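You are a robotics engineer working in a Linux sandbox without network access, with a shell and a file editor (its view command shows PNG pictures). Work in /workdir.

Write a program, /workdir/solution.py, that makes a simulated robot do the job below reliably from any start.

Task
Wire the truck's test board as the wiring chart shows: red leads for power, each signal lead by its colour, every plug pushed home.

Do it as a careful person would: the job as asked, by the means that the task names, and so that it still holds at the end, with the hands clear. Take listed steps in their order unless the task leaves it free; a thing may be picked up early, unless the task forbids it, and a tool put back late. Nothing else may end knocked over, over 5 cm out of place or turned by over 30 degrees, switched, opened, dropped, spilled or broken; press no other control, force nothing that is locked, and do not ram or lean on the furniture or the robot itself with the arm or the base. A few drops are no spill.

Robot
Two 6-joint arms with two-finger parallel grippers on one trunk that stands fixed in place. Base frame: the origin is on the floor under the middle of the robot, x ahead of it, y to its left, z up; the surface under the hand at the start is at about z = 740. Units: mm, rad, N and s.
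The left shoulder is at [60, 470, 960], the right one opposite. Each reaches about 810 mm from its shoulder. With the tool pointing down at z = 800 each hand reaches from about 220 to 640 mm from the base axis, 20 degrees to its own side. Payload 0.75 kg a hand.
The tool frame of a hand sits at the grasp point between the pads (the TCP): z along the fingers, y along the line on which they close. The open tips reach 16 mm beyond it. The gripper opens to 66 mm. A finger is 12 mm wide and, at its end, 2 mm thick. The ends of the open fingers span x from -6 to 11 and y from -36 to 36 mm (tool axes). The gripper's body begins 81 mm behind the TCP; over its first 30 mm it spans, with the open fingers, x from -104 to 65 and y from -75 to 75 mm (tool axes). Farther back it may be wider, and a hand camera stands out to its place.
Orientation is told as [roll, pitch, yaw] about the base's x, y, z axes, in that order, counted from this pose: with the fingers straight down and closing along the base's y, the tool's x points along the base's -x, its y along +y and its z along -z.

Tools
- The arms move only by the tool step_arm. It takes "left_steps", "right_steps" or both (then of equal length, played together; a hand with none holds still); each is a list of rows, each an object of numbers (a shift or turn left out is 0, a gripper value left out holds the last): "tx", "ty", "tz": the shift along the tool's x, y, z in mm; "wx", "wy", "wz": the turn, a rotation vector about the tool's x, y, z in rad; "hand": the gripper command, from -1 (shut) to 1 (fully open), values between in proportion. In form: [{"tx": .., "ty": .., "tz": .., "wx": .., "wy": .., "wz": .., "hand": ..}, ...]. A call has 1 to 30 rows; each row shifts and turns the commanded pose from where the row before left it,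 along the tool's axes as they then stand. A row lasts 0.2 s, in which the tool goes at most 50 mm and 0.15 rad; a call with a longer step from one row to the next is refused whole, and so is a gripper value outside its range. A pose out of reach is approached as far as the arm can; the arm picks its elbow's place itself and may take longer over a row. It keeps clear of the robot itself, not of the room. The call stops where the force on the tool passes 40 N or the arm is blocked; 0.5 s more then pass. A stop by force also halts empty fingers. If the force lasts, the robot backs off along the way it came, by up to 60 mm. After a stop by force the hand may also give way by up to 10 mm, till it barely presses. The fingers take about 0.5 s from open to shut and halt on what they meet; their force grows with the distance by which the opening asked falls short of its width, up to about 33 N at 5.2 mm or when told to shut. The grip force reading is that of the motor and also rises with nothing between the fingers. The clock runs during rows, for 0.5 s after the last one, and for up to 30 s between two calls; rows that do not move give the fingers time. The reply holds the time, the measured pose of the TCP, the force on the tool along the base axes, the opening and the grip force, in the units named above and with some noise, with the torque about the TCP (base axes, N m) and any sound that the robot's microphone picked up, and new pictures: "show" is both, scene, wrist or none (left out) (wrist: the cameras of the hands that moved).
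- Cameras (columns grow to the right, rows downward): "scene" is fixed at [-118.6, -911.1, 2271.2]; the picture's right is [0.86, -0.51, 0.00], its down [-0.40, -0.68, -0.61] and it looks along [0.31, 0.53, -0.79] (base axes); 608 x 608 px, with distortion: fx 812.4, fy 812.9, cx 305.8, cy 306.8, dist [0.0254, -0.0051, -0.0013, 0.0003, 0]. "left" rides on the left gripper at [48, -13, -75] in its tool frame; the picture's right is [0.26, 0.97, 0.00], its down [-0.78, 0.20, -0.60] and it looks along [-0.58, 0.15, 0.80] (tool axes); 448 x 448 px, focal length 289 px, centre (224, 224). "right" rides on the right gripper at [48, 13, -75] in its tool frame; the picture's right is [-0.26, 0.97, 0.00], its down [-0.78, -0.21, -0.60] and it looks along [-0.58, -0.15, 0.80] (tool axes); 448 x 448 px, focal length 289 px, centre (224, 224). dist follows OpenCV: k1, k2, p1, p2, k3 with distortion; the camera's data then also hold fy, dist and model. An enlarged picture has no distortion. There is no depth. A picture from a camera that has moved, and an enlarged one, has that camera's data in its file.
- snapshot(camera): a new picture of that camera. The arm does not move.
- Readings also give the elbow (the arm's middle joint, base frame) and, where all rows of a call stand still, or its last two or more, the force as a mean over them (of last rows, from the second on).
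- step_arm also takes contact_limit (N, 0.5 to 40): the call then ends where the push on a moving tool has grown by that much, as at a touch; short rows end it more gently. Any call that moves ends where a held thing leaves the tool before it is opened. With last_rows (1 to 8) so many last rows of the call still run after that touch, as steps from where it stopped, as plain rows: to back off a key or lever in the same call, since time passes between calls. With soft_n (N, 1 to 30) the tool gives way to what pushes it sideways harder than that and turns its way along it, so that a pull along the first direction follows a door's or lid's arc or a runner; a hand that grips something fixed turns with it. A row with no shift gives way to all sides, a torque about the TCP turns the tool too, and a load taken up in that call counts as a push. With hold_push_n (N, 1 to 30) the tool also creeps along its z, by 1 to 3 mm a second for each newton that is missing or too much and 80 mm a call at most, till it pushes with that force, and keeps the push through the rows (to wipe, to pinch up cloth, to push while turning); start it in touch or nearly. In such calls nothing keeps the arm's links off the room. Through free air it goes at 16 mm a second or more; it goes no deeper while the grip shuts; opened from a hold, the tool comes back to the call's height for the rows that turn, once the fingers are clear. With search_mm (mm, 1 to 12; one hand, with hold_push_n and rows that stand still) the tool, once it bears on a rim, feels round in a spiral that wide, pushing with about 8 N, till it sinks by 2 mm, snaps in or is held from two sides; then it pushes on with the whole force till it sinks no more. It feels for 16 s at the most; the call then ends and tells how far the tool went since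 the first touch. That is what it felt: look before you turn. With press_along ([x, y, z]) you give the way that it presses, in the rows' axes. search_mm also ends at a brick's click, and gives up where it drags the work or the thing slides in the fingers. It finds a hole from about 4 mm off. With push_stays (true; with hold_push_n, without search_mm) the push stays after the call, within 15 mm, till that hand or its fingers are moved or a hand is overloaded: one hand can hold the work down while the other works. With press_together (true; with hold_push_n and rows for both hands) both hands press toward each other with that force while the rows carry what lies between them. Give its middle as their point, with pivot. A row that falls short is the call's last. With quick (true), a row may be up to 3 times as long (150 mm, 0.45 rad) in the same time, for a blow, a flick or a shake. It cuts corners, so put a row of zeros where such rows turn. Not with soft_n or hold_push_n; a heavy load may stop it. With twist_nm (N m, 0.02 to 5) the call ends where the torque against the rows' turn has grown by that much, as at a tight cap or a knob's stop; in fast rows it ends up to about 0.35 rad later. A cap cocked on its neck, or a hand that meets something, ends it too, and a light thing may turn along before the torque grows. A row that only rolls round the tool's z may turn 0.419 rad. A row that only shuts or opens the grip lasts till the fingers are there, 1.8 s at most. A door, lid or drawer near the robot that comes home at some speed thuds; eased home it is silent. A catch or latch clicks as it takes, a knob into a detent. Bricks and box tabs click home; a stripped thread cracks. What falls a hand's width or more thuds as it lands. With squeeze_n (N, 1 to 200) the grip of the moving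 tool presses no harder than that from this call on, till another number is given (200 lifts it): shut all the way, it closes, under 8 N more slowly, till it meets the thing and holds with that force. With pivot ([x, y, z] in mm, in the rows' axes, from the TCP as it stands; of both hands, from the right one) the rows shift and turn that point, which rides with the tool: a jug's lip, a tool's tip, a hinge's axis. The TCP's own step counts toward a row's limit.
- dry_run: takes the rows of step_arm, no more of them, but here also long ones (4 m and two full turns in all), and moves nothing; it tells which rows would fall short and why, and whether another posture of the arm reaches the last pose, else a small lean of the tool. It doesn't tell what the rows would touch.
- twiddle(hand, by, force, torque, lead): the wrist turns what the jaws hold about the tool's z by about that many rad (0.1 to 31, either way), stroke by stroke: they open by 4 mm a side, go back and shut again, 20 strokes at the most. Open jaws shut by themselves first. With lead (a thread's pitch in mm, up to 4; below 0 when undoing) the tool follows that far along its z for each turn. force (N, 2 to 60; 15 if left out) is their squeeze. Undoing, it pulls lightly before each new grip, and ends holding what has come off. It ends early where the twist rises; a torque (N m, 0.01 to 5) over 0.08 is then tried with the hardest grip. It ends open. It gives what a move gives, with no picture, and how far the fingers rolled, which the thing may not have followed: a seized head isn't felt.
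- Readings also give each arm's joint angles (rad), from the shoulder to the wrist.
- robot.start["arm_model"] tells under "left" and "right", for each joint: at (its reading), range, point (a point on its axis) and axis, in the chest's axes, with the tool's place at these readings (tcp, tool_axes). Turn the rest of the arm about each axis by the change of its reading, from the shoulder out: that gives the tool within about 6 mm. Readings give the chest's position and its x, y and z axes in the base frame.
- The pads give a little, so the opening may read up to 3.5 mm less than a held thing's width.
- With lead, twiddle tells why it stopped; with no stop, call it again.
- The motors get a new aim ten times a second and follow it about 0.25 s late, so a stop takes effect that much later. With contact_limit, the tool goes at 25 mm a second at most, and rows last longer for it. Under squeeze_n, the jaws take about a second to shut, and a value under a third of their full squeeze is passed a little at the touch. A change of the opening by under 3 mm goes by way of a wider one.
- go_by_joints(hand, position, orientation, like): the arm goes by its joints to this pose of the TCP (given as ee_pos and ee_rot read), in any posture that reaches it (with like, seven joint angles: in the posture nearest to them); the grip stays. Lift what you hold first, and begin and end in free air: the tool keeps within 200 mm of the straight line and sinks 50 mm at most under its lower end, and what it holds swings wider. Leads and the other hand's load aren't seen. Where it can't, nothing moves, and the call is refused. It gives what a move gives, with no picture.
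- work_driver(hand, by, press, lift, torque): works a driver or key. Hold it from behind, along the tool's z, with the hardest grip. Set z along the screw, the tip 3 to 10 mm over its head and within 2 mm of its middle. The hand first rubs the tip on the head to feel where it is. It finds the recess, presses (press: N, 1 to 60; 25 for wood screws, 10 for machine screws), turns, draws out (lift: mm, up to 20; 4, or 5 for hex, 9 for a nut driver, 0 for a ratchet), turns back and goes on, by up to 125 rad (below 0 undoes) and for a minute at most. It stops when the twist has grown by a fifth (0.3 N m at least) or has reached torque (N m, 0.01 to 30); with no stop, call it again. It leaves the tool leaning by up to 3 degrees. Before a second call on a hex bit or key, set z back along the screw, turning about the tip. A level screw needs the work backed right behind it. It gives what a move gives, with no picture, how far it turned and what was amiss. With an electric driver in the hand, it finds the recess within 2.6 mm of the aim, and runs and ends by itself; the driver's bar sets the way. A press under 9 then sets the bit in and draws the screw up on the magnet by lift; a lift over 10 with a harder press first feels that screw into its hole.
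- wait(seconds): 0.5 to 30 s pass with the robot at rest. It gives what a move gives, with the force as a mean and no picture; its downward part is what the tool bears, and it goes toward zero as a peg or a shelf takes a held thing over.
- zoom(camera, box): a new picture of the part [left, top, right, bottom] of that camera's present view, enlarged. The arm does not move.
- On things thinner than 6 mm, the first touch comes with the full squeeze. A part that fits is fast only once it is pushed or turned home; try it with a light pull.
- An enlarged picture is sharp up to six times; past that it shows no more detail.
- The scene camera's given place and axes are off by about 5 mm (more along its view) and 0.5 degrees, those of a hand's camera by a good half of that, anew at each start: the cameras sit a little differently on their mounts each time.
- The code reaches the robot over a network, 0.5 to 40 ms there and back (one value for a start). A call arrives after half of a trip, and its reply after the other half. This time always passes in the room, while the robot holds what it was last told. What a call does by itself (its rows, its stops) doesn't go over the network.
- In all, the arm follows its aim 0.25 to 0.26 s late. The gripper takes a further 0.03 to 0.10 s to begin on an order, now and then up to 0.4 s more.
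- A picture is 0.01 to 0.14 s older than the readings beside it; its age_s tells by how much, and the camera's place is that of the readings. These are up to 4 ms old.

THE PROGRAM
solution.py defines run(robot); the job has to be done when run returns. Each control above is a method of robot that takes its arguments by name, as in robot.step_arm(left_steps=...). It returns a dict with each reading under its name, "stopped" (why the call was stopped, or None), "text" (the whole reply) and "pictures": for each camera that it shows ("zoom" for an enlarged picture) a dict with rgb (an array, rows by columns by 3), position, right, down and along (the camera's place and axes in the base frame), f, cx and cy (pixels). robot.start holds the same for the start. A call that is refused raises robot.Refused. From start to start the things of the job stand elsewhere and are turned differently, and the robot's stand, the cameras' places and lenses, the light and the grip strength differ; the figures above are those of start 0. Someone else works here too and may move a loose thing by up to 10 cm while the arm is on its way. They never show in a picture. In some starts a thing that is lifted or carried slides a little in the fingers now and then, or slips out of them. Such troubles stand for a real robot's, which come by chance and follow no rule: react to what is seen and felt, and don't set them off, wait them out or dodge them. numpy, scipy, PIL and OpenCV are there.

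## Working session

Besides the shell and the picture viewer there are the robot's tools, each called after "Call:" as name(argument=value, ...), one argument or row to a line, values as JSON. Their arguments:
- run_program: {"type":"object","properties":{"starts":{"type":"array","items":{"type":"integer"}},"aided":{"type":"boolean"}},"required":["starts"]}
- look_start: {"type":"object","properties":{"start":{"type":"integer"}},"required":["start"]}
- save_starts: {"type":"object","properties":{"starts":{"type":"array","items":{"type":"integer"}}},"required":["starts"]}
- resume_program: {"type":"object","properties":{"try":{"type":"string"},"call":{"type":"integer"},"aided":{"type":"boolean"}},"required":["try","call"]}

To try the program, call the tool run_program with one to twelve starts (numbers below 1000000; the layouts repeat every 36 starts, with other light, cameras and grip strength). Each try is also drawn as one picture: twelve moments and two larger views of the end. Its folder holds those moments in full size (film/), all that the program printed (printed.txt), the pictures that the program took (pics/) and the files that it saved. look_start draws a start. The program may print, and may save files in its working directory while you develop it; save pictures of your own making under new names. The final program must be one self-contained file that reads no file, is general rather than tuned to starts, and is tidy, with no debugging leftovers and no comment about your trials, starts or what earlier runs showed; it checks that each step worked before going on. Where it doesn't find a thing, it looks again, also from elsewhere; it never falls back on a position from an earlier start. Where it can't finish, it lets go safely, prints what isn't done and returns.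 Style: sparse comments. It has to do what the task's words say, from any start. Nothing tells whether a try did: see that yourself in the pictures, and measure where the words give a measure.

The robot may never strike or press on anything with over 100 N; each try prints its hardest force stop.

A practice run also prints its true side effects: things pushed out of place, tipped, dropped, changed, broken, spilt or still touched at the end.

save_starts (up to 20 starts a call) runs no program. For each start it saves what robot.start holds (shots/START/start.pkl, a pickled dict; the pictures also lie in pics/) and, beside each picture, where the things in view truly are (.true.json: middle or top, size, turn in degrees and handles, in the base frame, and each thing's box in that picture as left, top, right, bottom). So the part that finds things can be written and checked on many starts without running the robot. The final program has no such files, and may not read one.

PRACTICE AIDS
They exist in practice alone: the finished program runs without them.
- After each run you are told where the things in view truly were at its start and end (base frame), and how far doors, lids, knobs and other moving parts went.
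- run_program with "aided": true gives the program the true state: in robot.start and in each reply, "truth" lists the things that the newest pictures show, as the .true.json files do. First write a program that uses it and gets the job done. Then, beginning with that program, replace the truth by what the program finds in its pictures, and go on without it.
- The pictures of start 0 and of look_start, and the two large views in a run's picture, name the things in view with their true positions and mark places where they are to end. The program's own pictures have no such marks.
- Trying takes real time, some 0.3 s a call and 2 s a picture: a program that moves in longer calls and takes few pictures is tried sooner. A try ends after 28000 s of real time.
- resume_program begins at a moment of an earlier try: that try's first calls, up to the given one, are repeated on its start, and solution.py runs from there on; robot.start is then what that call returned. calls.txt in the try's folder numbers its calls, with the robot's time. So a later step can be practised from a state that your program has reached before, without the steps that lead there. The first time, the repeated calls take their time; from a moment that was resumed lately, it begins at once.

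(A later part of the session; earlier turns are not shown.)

```bash
cd /workdir; cat dev/p2_plugs.py
```

```text
# ---------------------------------------------------------------- plugs

def ring(x, radius, count=12):
    angles = np.arange(count) * 2 * np.pi / count
    return np.c_[np.full(count, x), radius * np.cos(angles), radius * np.sin(angles)]


def block(back, front, y, z, bevel=0.4):
    corners = [(back, y - bevel, z - bevel), (back + bevel, y, z - bevel), (back + bevel, y - bevel, z),
               (front, y - bevel, z - bevel), (front - bevel, y, z - bevel), (front - bevel, y - bevel, z)]
    return np.array([(a, b * s, c * t) for a, b, c in corners for s in (1, -1) for t in (1, -1)])


class Shape:
    """A plug in its own frame: the origin is the middle of the body and x points into the socket.

    `entry` is the push (N) by which its tip is surely in a hole that it has met.
    """

    def __init__(self, body, nose, sleeve_radius, width, grips, entry):
        self.shoulder, self.tip = body[:, 0].max(), nose[:, 0].max()
        self.tail, self.rest = -self.shoulder - 9, body[:, 2].max()
        sleeve = np.vstack([ring(-self.shoulder, sleeve_radius), ring(self.tail, sleeve_radius)])
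        self.solids, self.width, self.grips, self.entry = [body, nose, sleeve], width, grips, entry

    def fills(self, opening):
        """Tells whether the shut fingers read as they do with the plug squarely between them."""
        return self.grips[0] < opening < self.grips[1]


POWER = Shape(block(-10, 10, 7.87, 4.27), block(8, 18, 5.9, 2.8), 3.1, 16.0, (13.9, 16.0), 15)
SIGNAL = Shape(np.vstack([ring(-11, 5.1, 6), ring(-10.1, 6, 6), ring(10.1, 6, 6), ring(11, 5.1, 6)]),
               np.vstack([ring(11, 1.8), ring(23.3, 1.8), ring(24.5, 1.25), ring(25, 0.4)]), 2.7, 10.4, (8.4, 11.3), 9)

# For each colour: where it lies in the plane of hues, and the mix of channels in which it stands out.
HUES = {'yellow': (0.24, 0.71), 'red': (0.70, 0.37), 'orange': (0.48, 0.53), 'green': (-0.57, 0.06),
        'blue': (-0.25, -0.62), 'purple': (0.33, -0.41)}
DARK = (-0.33, -0.34, -0.33)
MIXES = {'yellow': (0, 1, -1), 'orange': (0.6, 0.2, -0.8), 'green': (-1.5, 2, -0.5), 'blue': (-0.7, -0.3, 1),
         'purple': (0.8, -1.8, 1), 'black': DARK}


def shape_of(colour):
    return POWER if colour == 'yellow' else SIGNAL


def plug_outline(view, shape, M, spacing):
    """Points on a plug's outline (in its own frame), their outward normals in the picture and their parts."""
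    flats = [view.project(apply(M, solid)) for solid in shape.solids]
    hulls = [cv2.convexHull(uv.astype(np.float32), returnPoints=False)[:, 0] for uv in flats]
    sides = [unit(uv[np.roll(hull, -1)] - uv[hull])[:, ::-1] * [1, -1] for uv, hull in zip(flats, hulls)]
    from_behind = apply(inverse(M), view.cam[:3, 3])[0] < -shape.shoulder
    points, normals, parts = [], [], []
    for k, (solid, uv, hull) in enumerate(zip(shape.solids, flats, hulls)):
        ends = np.roll(hull, -1)
        reach = np.r_[0, np.cumsum(np.linalg.norm(uv[ends] - uv[hull], axis=1))]
        along = np.arange(spacing / 2, reach[-1], spacing)
        edge = np.searchsorted(reach, along) - 1
        share = ((along - reach[edge]) / np.diff(reach)[edge])[:, None]
        at = solid[hull[edge]] * (1 - share) + solid[ends[edge]] * share
        here = view.project(apply(M, at))
        keep = (at[:, 0] > shape.tail + 0.1) & (apply(M, at)[:, 0] < -0.5)
        for other in range(3):
            if other != k and not (k == 2 and from_behind):
                outside = np.einsum('nij,ij->ni', here[:, None] - flats[other][hulls[other]], sides[other])
                keep &= outside.max(1) > 0.3 * spacing
        if k == 2:
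            keep &= at[:, 0] < -shape.shoulder - 0.1
        if k != 1 or shape is POWER:
            points.append(at[keep])
            normals.append(sides[k][edge[keep]])
            parts.append(np.full(keep.sum(), k))
    return np.vstack(points), np.vstack(normals), np.concatenate(parts)


def fit_plug(view, colour, start, spread, reaches=(3.0, 2.0, 1.2, 0.7, 0.5)):
    """Fits a plug to its outline. `spread` is the doubt about `start`, along and about its own axes.

    Returns the pose and the share of the outline in sight that fits.
    """
    shape, M = shape_of(colour), start
    frame = np.kron(np.eye(2), start[:3, :3])
    prior = frame @ np.diag(1 / np.array(spread, float) ** 2) @ frame.T
    images = view.mixed(MIXES[colour]), view.mixed(DARK)
    scale = view.f / max(apply(inverse(view.cam), M[:3, 3])[2], 30.0)
    blur = max(0.8, 0.15 * scale)
    share = 0.0
    for reach in reaches:
        points, normals, parts = plug_outline(view, shape, M, max(0.8 * scale, 1.5))
        if len(points) < 8:
            return M, 0.0
        points = apply(M, points)
        offsets = np.arange(-reach * scale - 2 * blur, reach * scale + 2 * blur, blur / 2)
        spots = view.project(points)[:, None] + normals[:, None] * offsets[:, None]
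        profile = np.where(parts[:, None] == 2, sample(images[1], spots), sample(images[0], spots))
        response = -gaussian_filter1d(profile, 2, order=1, mode='nearest') * 5
        middle = np.isfinite(response[:, len(offsets) // 2])
        place, height = strongest(np.nan_to_num(response) * np.exp(-0.5 * (offsets / offsets[0]) ** 2), offsets)
        seen = middle & (height > 0.07)
        pull = np.einsum('ni,nij->nj', normals, view.motion(points))
        J = np.hstack([pull, np.cross(points - M[:3, 3], pull)])[seen]
        noise = np.hypot(0.3 * reach * scale, 0.3)
        step, _, misfit = robust_fit(J, place[seen], noise, gap(start, M), prior)
        M = nudge(M, step)
        share = np.sum(misfit < 1.5) / (middle.sum() + 5)
    return M, share


def seek_plug(view, colour, guess, spread, strides):
    """Fits a plug; where the fit is poor, it starts anew from a stride away along and about the plug's axes."""
    M, share = fit_plug(view, colour, guess, spread)
    if share < (0.45 if colour == 'black' else 0.72):
        spread = np.maximum(spread, 0.6 * np.array(strides))
        for step in itertools.product(*[sorted({-stride, 0, stride}) for stride in strides]):
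            other, value = fit_plug(view, colour, guess @ pose(turn(step[3:]), step[:3]), spread, (2.5, 1.5, 0.8, 0.5))
            M, share = (other, value) if value > max(share + 0.1, 0.5) else (M, share)
    return M, share


def colour_maps(even):
    """How much each pixel of a white-balanced picture is of each lead's colour, from 0 to 1."""
    r, g, b = np.moveaxis(even, -1, 0)
    top = np.maximum(even.max(-1), 0.25)
    u, v = (r - g) / top, ((r + g) / 2 - b) / top
    strength, hue = np.hypot(u, v), np.arctan2(v, u)
    maps = {}
    for name, (hue_u, hue_v) in HUES.items():
        width = 0.2 if name in ('yellow', 'orange', 'red') else 0.4
        near = np.clip(2 - 2 * np.abs(wrap(hue - np.arctan2(hue_v, hue_u))) / width / 1.2, 0, 1)
        maps[name] = near * np.clip((strength / np.hypot(hue_u, hue_v) - 0.35) / 0.3, 0, 1)
    maps['black'] = np.clip((0.55 - top) / 0.15, 0, 1) * np.clip((0.4 - strength) / 0.15, 0, 1)
    return maps


def patch(xs, ys, step):
    return np.array([(x, y, 0) for x in np.arange(xs[0], xs[1] + 0.1, step) for y in np.arange(ys[0], ys[1] + 0.1, step)])


class Chart:
    """Pictures laid flat on a level, at one point a millimetre, and their colour maps."""

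    def __init__(self, middle, half, level):
        xs, ys = (np.arange(m - h, m + h) for m, h in zip(middle, half))
        self.grid = np.stack(np.meshgrid(xs, ys, [level], indexing='ij'), -1)[:, :, 0]
        self.even, self.eyes = np.full((2,) + self.grid.shape, np.nan, np.float32)

    def enter(self, *views):
        """Takes over what the views show near their middle, and farther out where nothing is charted."""
        for view in views:
            even = sample(view.masked(view.balanced()), view.project(self.grid))
            central = np.abs(self.grid[..., 1] - view.cam[1, 3]) < 210
            shown = cv2.erode(np.uint8(np.isfinite(even[..., 0])), np.ones((5, 5))) > 0
            new = shown & (central | np.isnan(self.even[..., 0]))
            self.even[new], self.eyes[new] = even[new], view.cam[:3, 3]
        self.seen = np.isfinite(self.even[..., 0])
        self.maps = colour_maps(np.nan_to_num(self.even, nan=1.0))
        return self

    def erase(self, low, high):
        self.even[(self.grid[..., 1] > low) & (self.grid[..., 1] < high)] = np.nan

    def at(self, image, points):
        return sample(image, (points[..., :2] - self.grid[0, 0, :2])[..., ::-1])

    def share(self, colour, points):
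        return np.nan_to_num(self.at(self.maps[colour], points))

    def taken(self, points):
        """How much of anything lies on the table at the points."""
        return np.max([self.share(colour, points) for colour in self.maps], 0) * on_table(points, 3)

    def near(self, points, radius):
        """Marks what lies within a radius of any of the points."""
        mask = np.zeros(self.seen.shape, np.uint8)
        for row, column in (points - self.grid[0, 0, :2]).astype(int).tolist():
            cv2.circle(mask, (column, row), radius, 1, -1)
        return mask > 0

    def room(self, mask):
        """The distance from each point to what the mask marks."""
        return cv2.distanceTransform(np.uint8(~mask), cv2.DIST_L2, 3)

    def least(self, image, points):
        return np.nan_to_num(self.at(image, points)).min(-1)

    def charted(self, points):
        """Where points above the chart's level appear on it."""
        eyes = self.at(self.eyes, points)
        shift = (points - eyes) * (self.grid[0, 0, 2] - points[:, 2:]) / (points - eyes)[:, 2:]
        return (points + np.nan_to_num(shift))[:, :2]


def on_table(points, margin):
    x, y = points[..., 0], points[..., 1]
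    return (x < -8) & (x > TABLE_FRONT + margin) & (np.abs(y) < TABLE_SIDE - margin)


def cable_of(colour):
    return 'red' if colour == 'yellow' else colour


def find_plugs(chart, colour, least):
    """The plugs of a colour that lie on the table, as (score, pose), the best first. A clear one scores 1.5."""
    shape = shape_of(colour)
    own, dark = chart.maps[colour], chart.maps['black']
    cable = cv2.dilate(chart.maps[cable_of(colour)], np.ones((3, 3)))
    spots = np.argwhere((cv2.blur(own, (9, 9)) > 0.5) & on_table(chart.grid, 12 if colour == 'black' else 0))
    if not len(spots):
        return []
    spots = spots[np.unique(spots // 2, axis=0, return_index=True)[1]]
    side, front, back = (6.5, 16, -9) if shape is POWER else (4, 10, -10)
    body = [(x, y * side) for x in np.linspace(back, min(front, 9), 7) for y in (-1, -0.4, 0.4, 1)]
    body += [(x, y) for x in np.arange(12, front + 1, 4) for y in (-4, 0, 4)]
    around = [(x, y * (side + 6)) for x in (-10, -5, 0, 5, 10) for y in (-1, 1)]
    around += [(x, y * side) for x in (back - 7, front + 7) for y in (-1.3, 1.3)]
    parts = [(own, body, 1.0), (own, around, -0.6), (dark, [(x, 0) for x in (-14, -16, -18)], 0.25),
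             (cable, [(x, 0) for x in (-25, -28, -31, -34)], 0.3), (own, [(x, 0) for x in (27, 30, 33)], -0.1)]
    headings = np.arange(36) * np.pi / 18
    turns = np.array([turn(Z * heading)[:2, :2] for heading in headings])
    places, scores = chart.grid[tuple(spots.T)], 0
    for image, points, weight in parts:
        points = places[:, None, None, :2] + np.einsum('hij,nj->hni', turns, np.array(points, float))
        scores = scores + weight * np.nan_to_num(chart.at(image, points)).mean(2)
    scores[places[:, :1] - 26 * np.cos(headings) > -8] = 0
    best, found = scores.max(1), []
    while best.max() > least + 0.15 * (colour == 'black'):
        k = best.argmax()
        M = pose(turn(Z * headings[scores[k].argmax()]), places[k])
        found.append((best[k], M))
        along, across, _ = apply(inverse(M), places).T
        best[(along > back - 17) & (along < front + 8) & (np.abs(across) < side + 5)] = 0
    return found


# ---------------------------------------------------------------- cables

LEAD = 308.0
STRIDE = 4.0


def cable_end(chart, plug):
    """Where a plug's cable leaves it and its heading there, as they appear on the chart."""
    near, far = chart.charted(apply(plug.pose, np.array([0, -10])[:, None] * X + plug.shape.tail * X))
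    return np.r_[near, np.arctan2(*(far - near)[::-1])]


def resampled(path, count):
    reach = np.r_[0, np.cumsum(np.linalg.norm(np.diff(path, axis=0), axis=1))]
    return np.array([np.interp(np.linspace(0, reach[-1], count), reach, column) for column in path.T]).T


def follow_cable(chart, miss, start, ends):
    """The best smooth runs, as long as a lead, from one cable end to each of the others, as (cost, path).

    The run to its own end is the one that may stop anywhere.
    """
    bends = np.array([-0.34, -0.22, -0.12, -0.05, 0, 0.05, 0.12, 0.22, 0.34])
    paths, heading, curve, cost = start[None, None, :2], start[2:], np.zeros(1), np.zeros(1)
    best = [(np.inf, None)] * len(ends)
    for length in np.arange(STRIDE, LEAD * 1.25, STRIDE):
        stiffness = 0.25 if length < 10 else 1.0
        cost = (cost[:, None] + stiffness * (10 * bends ** 2 + 25 * (bends - curve[:, None]) ** 2)).ravel()
        curve, heading = np.tile(bends, len(paths)), (heading[:, None] + bends).ravel()
        place = np.repeat(paths[:, -1], len(bends), 0) + STRIDE * np.c_[np.cos(heading), np.sin(heading)]
        cost += np.nan_to_num(chart.at(miss, place), nan=2.0)
        order = np.argsort(cost)[:4000]
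        order = order[cost[order] < cost[order[0]] + 30]
        cells = np.c_[place[order] // 2, heading[order] // 0.16] @ [1e7, 1e3, 1]
        order = order[np.sort(np.unique(cells, return_index=True)[1])[:900]]
        paths = np.hstack([paths[order // len(bends)], place[order, None]])
        heading, curve, cost = heading[order], curve[order], cost[order]
        for k, end in enumerate(ends if length > LEAD * 0.75 else ()):
            total = cost * LEAD / length + ((length - LEAD) / 12) ** 2
            if (end != start).any():
                total += ((paths[:, -1] - end[:2]) ** 2).sum(1) / 9 + (wrap(heading - end[2] - np.pi) / 0.4) ** 2
            if total.min() < best[k][0]:
                best[k] = total.min(), paths[total.argmin()]
    return best


def cable_misses(chart, colour):
    """For each point of the chart, how much speaks against a cable of this colour running through it."""
    own = np.minimum(cv2.GaussianBlur(chart.maps[colour], (0, 0), 1.0) / (0.8 if colour == 'red' else 0.6), 1)
    covered = np.max([image for name, image in chart.maps.items() if name != colour], 0)
    covered = np.maximum(cv2.dilate(covered, np.ones((3, 3))), ~chart.seen)
    return np.minimum(3.5 * (1 - own), 3.5 - 2.2 * covered).astype(np.float32)


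def pairings(costs, left, single=40.0):
    """The cheapest way to pair up the numbers in `left`: its cost and its pairs."""
    @functools.cache
    def best(rest):
        if not rest:
            return 0.0, ()
        first, rest = rest[0], rest[1:]
        options = [(best(rest)[0] + single, best(rest)[1])]
        for k, other in enumerate(rest):
            cost, pairs = best(rest[:k] + rest[k + 1:])
            options.append((cost + costs[first, other], pairs + ((first, other),)))
        return min(options)

    return best(tuple(left))


class Plug:
    def __init__(self, colour, pose):
        self.colour, self.shape, self.pose = colour, shape_of(colour), pose
        self.mate = self.socket = None
        self.score = self.clutter = 0


class Lead:
    """A lead as charted. `path` runs a millimetre a step from its first plug, which is the plugged one if any."""

    def __init__(self, plugs, cost, path):
        if plugs[-1].socket is not None and len(plugs) == 2:
            plugs, path = plugs[::-1], path[::-1]
        self.plugs, self.cost, self.colour, self.shape = plugs, cost, plugs[0].colour, plugs[0].shape
        self.loose = [plug for plug in plugs if plug.socket is None]
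        self.socket, self.riders = plugs[0].socket, set()
        self.path = gaussian_filter1d(resampled(path, int(LEAD) + 1), 2, axis=0, mode='nearest')
        self.line, self.along = self.path, unit(np.gradient(self.path, axis=0))
        self.winding = np.sum(wrap(np.diff(np.arctan2(self.along[:, 1], self.along[:, 0]))))
        self.colours = [cable_of(self.colour)] * len(self.path)
        xs = np.arange(self.shape.tail, self.shape.shoulder + 4)
        for plug in self.loose:
            self.line = np.vstack([self.line, apply(plug.pose, xs[:, None] * X)[:, :2]])
            self.colours += [self.colour if x > -self.shape.shoulder else 'black' for x in xs]
        self.marks = np.vstack([self.path[::10]] + [plug.pose[:2, 3] for plug in self.loose])

    def unbroken(self, chart, k, near):
        """How even the cable looks around a point, along the stretch that `near` marks."""
        steps = np.flatnonzero(near[:len(self.path)] & (np.abs(np.arange(len(self.path)) - k) < 12))
        along = self.along[steps, None]
        points = self.path[steps, None] + along[..., ::-1] * [1, -1] * np.array([-0.7, 0, 0.7])[:, None]
        change = chart.at(chart.even, points + 0.8 * along) - chart.at(chart.even, points - 0.8 * along)
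        return -np.log(np.nansum(change ** 2) + 0.01)

    def lies_on(self, chart, other):
        """Above zero if this lead lies on the other where they cross, below zero if it lies under it."""
        apart = np.linalg.norm(self.line[:, None] - other.line, axis=2)
        nearest, votes = apart.min(1), 0.0
        for i in np.flatnonzero((nearest < 0.8) & (nearest == minimum_filter1d(nearest, 25))):
            j = apart[i].argmin()
            if self.colours[i] != other.colours[j]:
                spot = self.line[max(i - 1, 0):i + 2]
                votes += np.mean(chart.share(self.colours[i], spot) - chart.share(other.colours[j], spot))
            else:
                votes += np.tanh(self.unbroken(chart, i, nearest < 3) - other.unbroken(chart, j, apart.min(0) < 3))
        return votes


def find_leads(chart, plugs):
    """Joins plugs of one colour into leads, by the run of the cables and by what was known before."""
    miss, ends = cable_misses(chart, cable_of(plugs[0].colour)), np.array([cable_end(chart, plug) for plug in plugs])
    runs = [follow_cable(chart, miss, end, ends) for end in ends]
    traced = np.array([[cost for cost, _ in row] for row in runs])
    costs = np.minimum(traced, 90)
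    costs = 0.7 * np.minimum(costs, costs.T) + 0.3 * np.maximum(costs, costs.T)
    for (i, a), (j, b) in itertools.permutations(enumerate(plugs), 2):
        along, across, _ = apply(inverse(a.pose), b.pose[:3, 3])
        loose = (a.socket is None) + (b.socket is None)
        abreast = loose == 2 and abs(along) < 8 and 34 < abs(across) < 50 and a.pose[:3, 0] @ b.pose[:3, 0] > 0.96
        parted = loose == 1 and a.mate not in plugs and b.mate not in plugs
        costs[i, j] -= 25 * (a.mate is b or a.shape is SIGNAL) + 15 * parted + 10 * abreast
        costs[i, j] += 100 * (not loose or np.hypot(along, across) > LEAD + 50)
    leads, single = [], set(range(len(plugs)))
    for i, j in pairings(costs, range(len(plugs)))[1]:
        i, j = (i, j) if traced[i, j] < traced[j, i] else (j, i)
        plugs[i].mate, plugs[j].mate = plugs[j], plugs[i]
        leads.append(Lead([plugs[i], plugs[j]], *runs[i][j]))
        single -= {i, j}
    return leads + [Lead([plugs[i]], *runs[i][i]) for i in single]
```

```bash
cd /workdir; cat dev/p3_task.py
```

```text
# ---------------------------------------------------------------- planning

WIRING = [('yellow', 0, 3), ('yellow', 1, 5), ('yellow', 2, 4), ('yellow', 6, 8), ('yellow', 7, 9),
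          ('black', 10, 13), ('purple', 11, 12), ('blue', 14, 17), ('green', 15, 18), ('orange', 16, 19)]
COLOUR_AT = {k: colour for colour, *sockets in WIRING for k in sockets}
PARTNER = {k: a + b - k for _, a, b in WIRING for k in (a, b)}
LEANS = np.radians(np.arange(5, 51, 5))
TALL = 75.0
HOVER = 50.0
CARRY = 35.0
BULK = np.array([(x, y, z) for x in (-104, -60, -20, 20, 65) for y in (-75, -38, 0, 38, 75) for z in (-81, -111)])

# How a plug goes in: `grasp` is the hand's pose in the plug's frame, `slant` the plug's turn in the socket
# and `twist` the angle by which the closing fingers turn it on the table.
Plan = collections.namedtuple('Plan', 'cost arm grasp slant twist', defaults=(None, None, (0, 0, 0), 0))
# How a cable is pinched: at a step of its path, the hand turned by `yaw` and the plugs lying toward `heading`.
Pinch = collections.namedtuple('Pinch', 'cost arm step yaw heading')
# A lead to plug in: the first plug and its socket, the leads to be moved before and the area to be kept clear.
Goal = collections.namedtuple('Goal', 'cost lead plug socket movers area')


def seat(shape, socket, depth=None, slant=(0, 0, 0)):
    """The pose of a plug whose tip is so deep in a socket; pushed home if no depth is given."""
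    depth = shape.tip - shape.shoulder if depth is None else depth
    return pose(turn(slant), (depth, socket_y(socket), 0)) @ pose(np.eye(3), -shape.tip * X)


def lying(shape, x, y, heading):
    return pose(turn(Z * heading), (x, y, TABLE + shape.rest))


def twisted(place, angle):
    return place @ pose(turn(Z * angle), 0)


def grasp_of(shape, lean):
    """The pose of the hand in the frame of a plug that lies on the table."""
    along = (-1 - 20 * max(lean - 0.7, 0) if shape is POWER else 1) - 22 * np.tan(max(0.33 - lean, 0))
    return hand_at(np.array([along, 0, 5 * np.sin(lean) - shape.rest]), 0, lean)


def upright(place, height, yaw):
    return hand_at(np.r_[place, TABLE + height], yaw, 0)


def backed(hand, by):
    return shifted(hand, -by * hand[:3, 2])


def raised(hand, level=CARRY):
    return shifted(hand, max(level - apply(hand, TIPS)[2], 0) * Z)


def crowding(hand, opening):
    """Zero where the gripper is well clear of the board, infinite where it would touch."""
    blade = FINGER[0][:4] + np.linspace(0, 1, 5)[:, None, None] * (FINGER[0][[4, 6, 5, 7]] - FINGER[0][:4])
    fingers = np.vstack([finger_points(blade.reshape(-1, 3), side, opening) for side in (1, -1)])
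    x, _, z = apply(hand, fingers).T
    room = np.maximum(-x, z - TOP).min()
    x, _, z = apply(hand, BULK).T
    body = min(np.maximum(-x, z - TOP).min(), np.maximum(35 - x, z - TALL).min(), z.min() - TABLE, 130 - x.max())
    return np.inf if min(room, body - 4) < 0 else max(3 - room, 0) + max(15 - body, 0) / 3


def awkwardness(arm, hand, opening):
    """Grows as a pose nears the arm's limits or the board."""
    cost = arm.strain(hand)
    return cost + crowding(hand, opening) if cost < np.inf else cost


def stooping(arm, hand, shape):
    """How awkward it is to come down on a plug with open fingers."""
    cost = awkwardness(arm, hand, shape.width + 10)
    return cost + arm.strain(backed(hand, HOVER)) / 2 if cost < np.inf else cost


def reaching(arm, hand):
    """The pose, tipped about the fingertips if the arm cannot stretch that far or come that near."""
    tips, board = apply(hand, TIPS), arm.calibration.board()
    axis = Y if apply(board, tips)[0] < 275 else unit(np.cross(tips - apply(inverse(board), arm.shoulder), Z))
    best, least = hand, np.inf
    for angle in np.arange(0, 0.6, 0.08):
        R = turn(axis * angle) @ hand[:3, :3]
        strain = arm.strain(pose(R, tips - R @ TIPS))
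        if strain < least - 0.3:
            best, least = pose(R, tips - R @ TIPS), strain
        if strain < 0.5:
            break
    return best


def alike(A, B):
    return np.linalg.norm((A - B)[:2, 3]) < 12 and abs(wrap(heading_of(A) - heading_of(B))) < 0.5


def loop_of(socket):
    """The outline of the lead that will hang from a socket."""
    middle, half = socket_y((socket + PARTNER[socket]) / 2), abs(socket - PARTNER[socket]) * PITCH / 2
    t = np.linspace(-1, 1, 11)
    return np.c_[(0.42 * half - 172) * (1 - t ** 4), middle + half * t]


def sprung(shape, x, y, socket):
    """How far the cable turns a loose plug outward when its mate is in a socket."""
    aside = np.sign(PARTNER[socket] - socket) * (socket_y(socket) - y)
    return np.radians(0.15 * aside - 0.42 * x - 8 if shape is POWER else 0.25 * aside - 0.55 * x - 45)


def trailing(place, socket):
    """Where a loose plug is likely to lie once its mate is in a socket."""
    shape, side, (x, y) = shape_of(COLOUR_AT[socket]), np.sign(PARTNER[socket] - socket), place[:2, 3]
    heading = -side * max(-side * heading_of(place), sprung(shape, x, y, socket))
    if shape is POWER and x < -45:
        push = max(70 - side * (socket_y(socket) - y), 0) / 2
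        x, y = 0.92 * x + push, y - side * push
    return lying(shape, x, y, heading)


def overhang(points, sockets):
    """One for points under the plugs in these sockets or their raised cables, zero for those well clear."""
    apart = np.abs(points[..., 1, None] - socket_y(np.array(list(sockets)))).min(-1, initial=np.inf)
    return np.clip((points[..., 0] + 92) / 20, 0, 1) * np.clip((32 - apart) / 14, 0, 1)


def within(points, outline, margin):
    """Tells whether any of a set of points lies within a margin of the outline's hull."""
    sides = ConvexHull(outline).equations
    return (points @ sides[:, :2].T + sides[:, 2]).max(-1).min(-1) < margin


def beside(xs, ys):
    """Points on both sides of the x axis."""
    return np.vstack([patch(xs, ys, 1), patch(xs, ys, 1) * [1, -1, 1]])


def clutter_at(chart, plug):
    """How much lies beside a plug or, worse, on it."""
    side = plug.shape.width / 2
    top, middle = (apply(plug.pose, beside(xs, (0.5, side - 2.7))) for xs in ((-6, 16), (-5, 7)))
    cover = sum(chart.share(colour, middle if colour == 'black' else top).mean()
                for colour in chart.maps if colour != plug.colour)
    return 15 * chart.taken(apply(plug.pose, beside((-9, 9), (side + 3, side + 9)))).mean() + 50 * cover


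def seating(view, colour, socket):
    """The pose of the plug in a socket and how well the picture bears it out."""
    shape = shape_of(colour)
    starts = [shifted(seat(shape, socket), -out * X) for out in np.arange(0, shape.tip - shape.shoulder + 1, 4)]
    fits = [fit_plug(view, colour, start, (3, 0.7, 0.5, 0.05, 0.06, 0.1), (1.6, 1.0, 0.7, 0.5)) for start in starts]
    M, share = max(fits, key=lambda fit: fit[1] + 0.01 * fit[0][0, 3])
    note('  seat', socket, '%.2f' % share, gap(M, starts[0]) * [1, 1, 1, 57, 57, 57])  #D
    return M, share


def carriage(lead, pinch, spot):
    """The hand's poses that lift a pinched lead till its plugs hang free, and those that lay it down on a spot.

    It comes down on an arc that keeps the cable taut, so that the plugs tip over and lie straight.
    """
    start, toward = lead.path[pinch.step], lead.path[[0, -1]].mean(0) - lead.path[pinch.step]
    leg = min(max(pinch.step, LEAD - pinch.step), 175) - 12
    reach, yaw = leg + 44, pinch.yaw + wrap(spot[2] - pinch.heading)
    ahead = np.array([np.cos(spot[2]), np.sin(spot[2])])
    end = spot[:2] - (leg + (19 if lead.shape is POWER else 5)) * ahead
    top = np.minimum(start + 0.55 * toward, (-125, np.inf))
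    up = [upright(start, 10, pinch.yaw), upright(start + 0.25 * (top - start), 0.55 * reach + 15, pinch.yaw),
          upright(top, reach + 28, pinch.yaw)]
    arc = [(end + (1.3 * reach - 32) * (1 - np.cos(angle)) * ahead, reach * np.sin(angle))
           for angle in np.radians([74, 62, 48, 32, 16, 0])]
    arc = [(arc[0][0], reach + 28)] + arc[:-1] + [(end, 3.5)]
    down = [upright(place, height, yaw) for place, height in arc]
    return [reaching(pinch.arm, hand) for hand in up], [reaching(pinch.arm, hand) for hand in down]


class Planner:
    """Knows what lies where and chooses what to do next."""

    def __init__(self, arms):
        self.arms, self.chart = arms, Chart((-170, 0), (210, 540), TABLE + 5)
        self.home, self.loose, self.leads, self.ways = {}, [], [], {}
        self.attempts, self.refusals, self.berth = np.zeros((0, 2)), [], None
        self.idle = self.restless = 0

    def take_stock(self):
        """Finds the loose plugs on the chart, the leads that they belong to and which of those lies on which."""
        before, self.loose, self.leads = self.loose, [], []
        for colour in MIXES:
            wanted = sum(COLOUR_AT[k] == colour and k not in self.home for k in COLOUR_AT)
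            plugs = []
            for score, M in find_plugs(self.chart, colour, 0.75)[:wanted] if wanted else ():
                known = [plug for plug in before if plug.colour == colour and alike(plug.pose, M) and plug not in plugs]
                plug = known[0] if known else Plug(colour, M)
                plug.pose, plug.score = M, score
                plug.clutter = clutter_at(self.chart, plug) + 25 * overhang(M[:2, 3], self.home)
                plugs.append(plug)
            self.loose += plugs
            plugs += [plug for k, plug in self.home.items() if plug.colour == colour and PARTNER[k] not in self.home]
            self.leads += find_leads(self.chart, plugs) if plugs else []
        for a, b in itertools.combinations(self.leads, 2):
            votes = a.lies_on(self.chart, b)
            if votes:
                (b if votes > 0 else a).riders.add(a if votes > 0 else b)
        self.berth = self.chart.room(self.taken_without(self.leads))

    def taken_without(self, leads):
        """Marks what else lies on the table."""
        taken = self.chart.taken(self.chart.grid) > 0.5
        for lead in leads:
            taken &= ~self.chart.near(lead.line, 5) & ~self.chart.near(lead.line[len(lead.path):], 15)
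        return taken

    def attempt(self, place):
        self.attempts = np.vstack([self.attempts, place])

    def attempts_at(self, points, radius):
        """How often the fingers have gone for something here in vain."""
        return np.sum(np.linalg.norm(self.attempts[:, None] - points, axis=2).min(1, initial=np.inf) < radius)

    def ways_in(self, socket):
        """The ways to hold a plug while it goes into a socket, the best first. A slant toward the shoulder adds reach."""
        if socket not in self.ways:
            shape, ways = shape_of(COLOUR_AT[socket]), []
            slants = [(0.012, 0, 0.025), (0.025, 0, 0.05)] if shape is POWER else [(0.2, 0, 0), (0.4, 0, 0)]
            for arm, lean in itertools.product(self.arms, LEANS):
                grasp, options = grasp_of(shape, lean), []
                for extra, slant in zip((0, 1.5, 3), -arm.side * np.array([(0, 0, 0)] + slants)):
                    hand = seat(shape, socket, slant=slant) @ grasp
                    cost = 2 * arm.strain(hand) + crowding(hand, shape.width) + arm.strain(raised(shifted(hand, -35 * X)))
                    options.append(Plan(cost + extra + ((lean - 0.52) / 0.3) ** 2, arm, grasp, slant))
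                ways.append(min(options, key=lambda way: way.cost))
            ways.sort(key=lambda way: way.cost)
            self.ways[socket] = [way._replace(cost=way.cost - ways[0].cost) for way in ways if way.cost < np.inf]
        return self.ways[socket]

    def plan(self, place, socket):
        """The best way to take a plug from where it lies into a socket."""
        best, shape = Plan(np.inf), shape_of(COLOUR_AT[socket])
        for (extra, twist), way in itertools.product(((0, 0), (1.5, 0.2), (4, 0.38)), self.ways_in(socket)):
            cost, twist = way.cost + extra, -twist * np.sign(heading_of(place))
            if cost < best.cost:
                cost += stooping(way.arm, twisted(place, twist) @ way.grasp, shape)
                cost += 1.5 * sum(k == socket and grasp is way.grasp for k, grasp in self.refusals)
                best = way._replace(cost=cost, twist=twist) if cost < best.cost else best
        return best

    def outlook(self, place, socket):
        """How hard it will be to take a plug into a socket if it lies about so."""
        return sum(min(self.plan(twisted(place, off), socket).cost, 25) for off in (-0.25, 0.25)) / 2

    def hardship(self, first, mate, socket):
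        """How hard it is to plug in both ends from these poses. The first must not pass over the other's cable."""
        side, mouth = np.sign(PARTNER[socket] - socket), np.array([-30, socket_y(socket), 0])
        own, goal = side * apply(inverse(mate), [first[:3, 3], mouth])[:, 1]
        if min(own, goal - 12, side * (mouth[1] - mate[1, 3]) - 18) < 0:
            return np.inf
        then = trailing(mate, socket)
        cost = max(np.linalg.norm((mate[:3, 3] - mouth)[:2]) - 200, 0) / 6 + 0.5 * gap(then, mate)[5] ** 2
        cost += (max(20 - self.chart.least(self.berth, apply(then, np.array([-8, 8])[:, None] * X)), 0) / 9) ** 2
        cost += 15 * overhang(then[:2, 3], [socket, *self.home])
        cost += self.plan(first, socket).cost if cost < 30 else 0
        return cost + 0.6 * self.outlook(then, PARTNER[socket]) if cost < 30 else cost

    def trouble(self, lead, plug, socket):
        """How hard it is to plug in a lead from where it lies, beginning with this plug."""
        if len(lead.plugs) < 2:
            return np.inf
        cost = sum((1.0 if end is plug else 0.6) * (end.clutter + 6 * self.attempts_at(end.pose[:2, 3], 12))
                   for end in lead.loose)
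        if lead.socket is not None:
            return cost + self.plan(plug.pose, socket).cost
        crossed = (lead.winding > 0) != ((plug is lead.plugs[0]) == (socket < PARTNER[socket]))
        return cost + (14 if lead.shape is POWER else 7) * crossed + self.hardship(plug.pose, plug.mate.pose, socket)

    def goals(self, lead):
        for socket in COLOUR_AT:
            free = COLOUR_AT[socket] == lead.colour and socket not in self.home
            if free and (PARTNER[socket] == lead.socket or lead.socket is None and PARTNER[socket] not in self.home):
                for plug in lead.loose or [None]:
                    yield plug, socket

    def choose(self):
        """The lead that can be plugged in after the fewest moves of itself and of others."""
        def piled(leads):
            more = set().union(leads, *[lead.riders for lead in leads])
            return more if more == leads else piled(more)

        goals = []
        for lead in self.leads:
            whole = lead.socket is None
            bearable = (7 if whole else 15) + 3 * min(self.restless, 4 if whole else 1)
            others = [other for other in self.leads if other is not lead and other.socket is None
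                      and (whole or lead not in other.riders)]
            for plug, socket in self.goals(lead):
                loop, trouble = loop_of(socket), self.trouble(lead, plug, socket)
                in_loop = {other for other in others if within(other.marks, loop, 22)}
                choices = [(bearable, in_loop | {lead}, loop)]
                if trouble < bearable:
                    swept = np.vstack([loop, lead.path])
                    if whole:
                        swept = np.vstack([swept, apply(trailing(plug.mate.pose, socket), 18 * X)[:2]])
                    in_sweep = {other for other in others if within(other.marks[-len(other.loose):], swept, 8)}
                    choices.append((trouble, in_loop | in_sweep, swept))
                for cost, movers, area in choices:
                    movers = {other for other in piled(movers | lead.riders) if other is lead or other in others}
                    movers -= set(others) if self.idle > 16 else set()
                    cost += sum(10 + 2 * self.attempts_at(other.path, 6) for other in movers)
                    cost += abs(lead.path[-1, 1] - socket_y(socket)) / 200 - 200 * (not whole)
                    cost += 3 * sum(k in (socket, PARTNER[socket]) for k, _ in self.refusals)
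                    goals.append(Goal(cost, lead, plug, socket, movers, area))
        return min(goals, key=lambda goal: goal.cost, default=None)

    def spots(self, lead, goal):
        """Places to lay a lead as (cost, (x, y, heading) of its plugs), the best first."""
        chart, whole = self.chart, lead.socket is None
        spots = np.array(list(itertools.product(np.arange(-290, -60, 10), np.arange(-480, 481, 10),
                                                np.arange(-4, 5) * 0.3)))
        cos, sin = np.cos(spots[:, 2:]), np.sin(spots[:, 2:])

        def laid(xs):
            x, y = np.array([(x, y * min((x + 162) / 22, 1) ** 0.5 * whole) for x in xs for y in (-22, 22)]).T
            return np.stack([spots[:, :1] + cos * x - sin * y, spots[:, 1:2] + sin * x + cos * y], -1)

        plugs, cable = laid((-15, 0, 15, 30)), laid(np.arange(-161 if whole else -70, -20, 7))
        marks = laid((-140, -70, 0) if whole else (0,))
        room = chart.room(self.taken_without([lead]) | ~chart.seen & on_table(chart.grid, 15))
        loose = chart.near(np.vstack([np.zeros((0, 2))] + [other.line for other in self.leads if other is not lead]), 2)
        cost = (np.maximum(28 - chart.least(room, plugs), 0) / 6) ** 2
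        cost += 7 * np.clip((12 - chart.least(chart.room(loose), cable)) / 10, 0, 1)
        cost += 100 * ~(on_table(plugs, 25).all(1) & on_table(cable, 20).all(1) & (plugs[..., 0] < -40).all(1))
        cost += 12 * overhang(plugs[:, 2:6], self.home).max(1)
        own = [goal.socket] if lead is goal.lead else [socket for _, socket in self.goals(lead)]
        ends = socket_y(np.array([sorted((k, PARTNER[k] if whole else k)) for k in own]).reshape(-1, 2))
        astray = np.abs(spots[:, 1:2] - np.clip(spots[:, 1:2], ends[:, 1], ends[:, 0])).min(1, initial=1000)
        cost += astray / 200 + np.clip((astray - 30) / 15, 0, 14 if lead is goal.lead else 6)
        cost -= spots[:, 0] / 100 * (lead is goal.lead)
        pending = [a for _, a, b in WIRING if not {a, b} <= set(self.home)]
        blocked = sum(within(marks, loop_of(a), 28) for a in pending if lead.shape is POWER or a not in own)
        if lead is goal.lead and goal.movers == {lead}:
            cost += 0.3 * blocked
        else:
            cost += 4 * np.minimum(blocked, 2) + 30 * within(marks, goal.area, 28) * (lead is not goal.lead)
        if whole:
            cost += 3 * spots[:, 2] ** 2
        else:
            outward = np.maximum(sprung(lead.shape, *spots.T[:2], lead.socket), 0)
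            cost += 8 * (spots[:, 2] - outward * np.sign(lead.socket - goal.socket)) ** 2
            span = np.linalg.norm(cable[:, 0] - (-30, socket_y(lead.socket)), axis=1)
            cost += np.maximum(span - 190, 0) / 4 + np.maximum(50 - np.abs(spots[:, 1] - socket_y(lead.socket)), 0) / 6
        order = np.argsort(cost)
        return [(cost[k], spots[k]) for k in np.r_[order[:40], order[40:2400:12]]]

    def pinches(self, lead):
        """Ways to pinch a lead near its middle, the best first."""
        options = []
        for step in np.arange(14, 295, 10):
            place, along = lead.path[step], lead.along[step]
            frame = pose(turn(Z * np.arctan2(along[1], along[0])), np.r_[place, 0])
            cost = abs(step - LEAD / 2) / 10 + 5 * self.attempts_at(place, 8) + 100 * ~on_table(place, -14)
            cost += 25 * self.chart.taken(apply(frame, beside((-6, 6), (5, 11)))).mean()
            cost += 20 * max(0.6 - self.chart.share(cable_of(lead.colour), lead.path[step - 5:step + 6]).mean(), 0)
            inward = np.sign(apply(inverse(frame), np.r_[lead.path[[0, -1]].mean(0), 0])[1])
            for arm, yaw in itertools.product(self.arms, heading_of(frame) + np.array([0, np.pi])):
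                hand = reaching(arm, upright(place, 0, yaw))
                total = cost + awkwardness(arm, hand, 22) + np.abs(hand[2, :2]) @ (4, 16)
                options.append(Pinch(total, arm, step, yaw, heading_of(frame) + inward * np.pi / 2))
        return sorted((pinch for pinch in options if pinch.cost < 100), key=lambda pinch: pinch.cost)

    def plan_shift(self, lead, goal):
        """The pinch and the spot for moving a whole lead, or None."""
        pinches, best, least = self.pinches(lead), None, 80.0
        pinches = [pinch for arm in self.arms for pinch in [p for p in pinches if p.arm is arm][:10]]
        a, b = sorted((goal.socket, PARTNER[goal.socket]))
        for cost, spot in self.spots(lead, goal):
            if lead is goal.lead and any(cost + pinch.cost < least for pinch in pinches):
                left, right = (lying(lead.shape, *spot) @ pose(np.eye(3), y * Y) for y in (22, -22))
                cost += min(self.hardship(left, right, a), self.hardship(right, left, b), 20)
            for pinch in pinches:
                if cost + pinch.cost < least:
                    up, down = carriage(lead, pinch, spot)
                    total = cost + pinch.cost + abs(wrap(spot[2] - pinch.heading))
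                    total += (pinch.arm.strain(up[-1]) + pinch.arm.strain(down[0])) / 2
                    total += awkwardness(pinch.arm, down[-1], 16) if total < least else 0
                    if total < least and pinch.arm.turns_freely(up[-1], down[0]):
                        best, least = (pinch, spot), total
        note(' shift cost %.1f' % least); self.last = least  #D
        return best

    def plan_move(self, plug, goal):
        """How to hold the loose plug of a half plugged lead and a better place for it, or None."""
        shape, best, least = plug.shape, None, 40.0
        if overhang(plug.pose[:2, 3], self.home) > 0.6:
            return None
        hindrance = plug.clutter / 3 + 6 * self.attempts_at(plug.pose[:2, 3], 12)
        holds = [Plan(hindrance + stooping(arm, plug.pose @ grasp, shape), arm, grasp)
                 for arm in self.arms for grasp in (grasp_of(shape, lean) for lean in LEANS[:7])]
        for cost, spot in self.spots(goal.lead, goal):
            place = lying(shape, *spot)
            cost += 1.5 * self.outlook(trailing(place, goal.lead.socket), goal.socket) if cost < least else 0
            for hold in holds:
                if hold.cost < 22 and cost + hold.cost < least:
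                    total = cost + hold.cost + stooping(hold.arm, place @ hold.grasp, shape)
                    if total < least and hold.arm.turns_freely(plug.pose @ hold.grasp, place @ hold.grasp):
                        best, least = (hold, place), total
        note(' move cost %.1f' % least); self.last = least  #D
        return best
```

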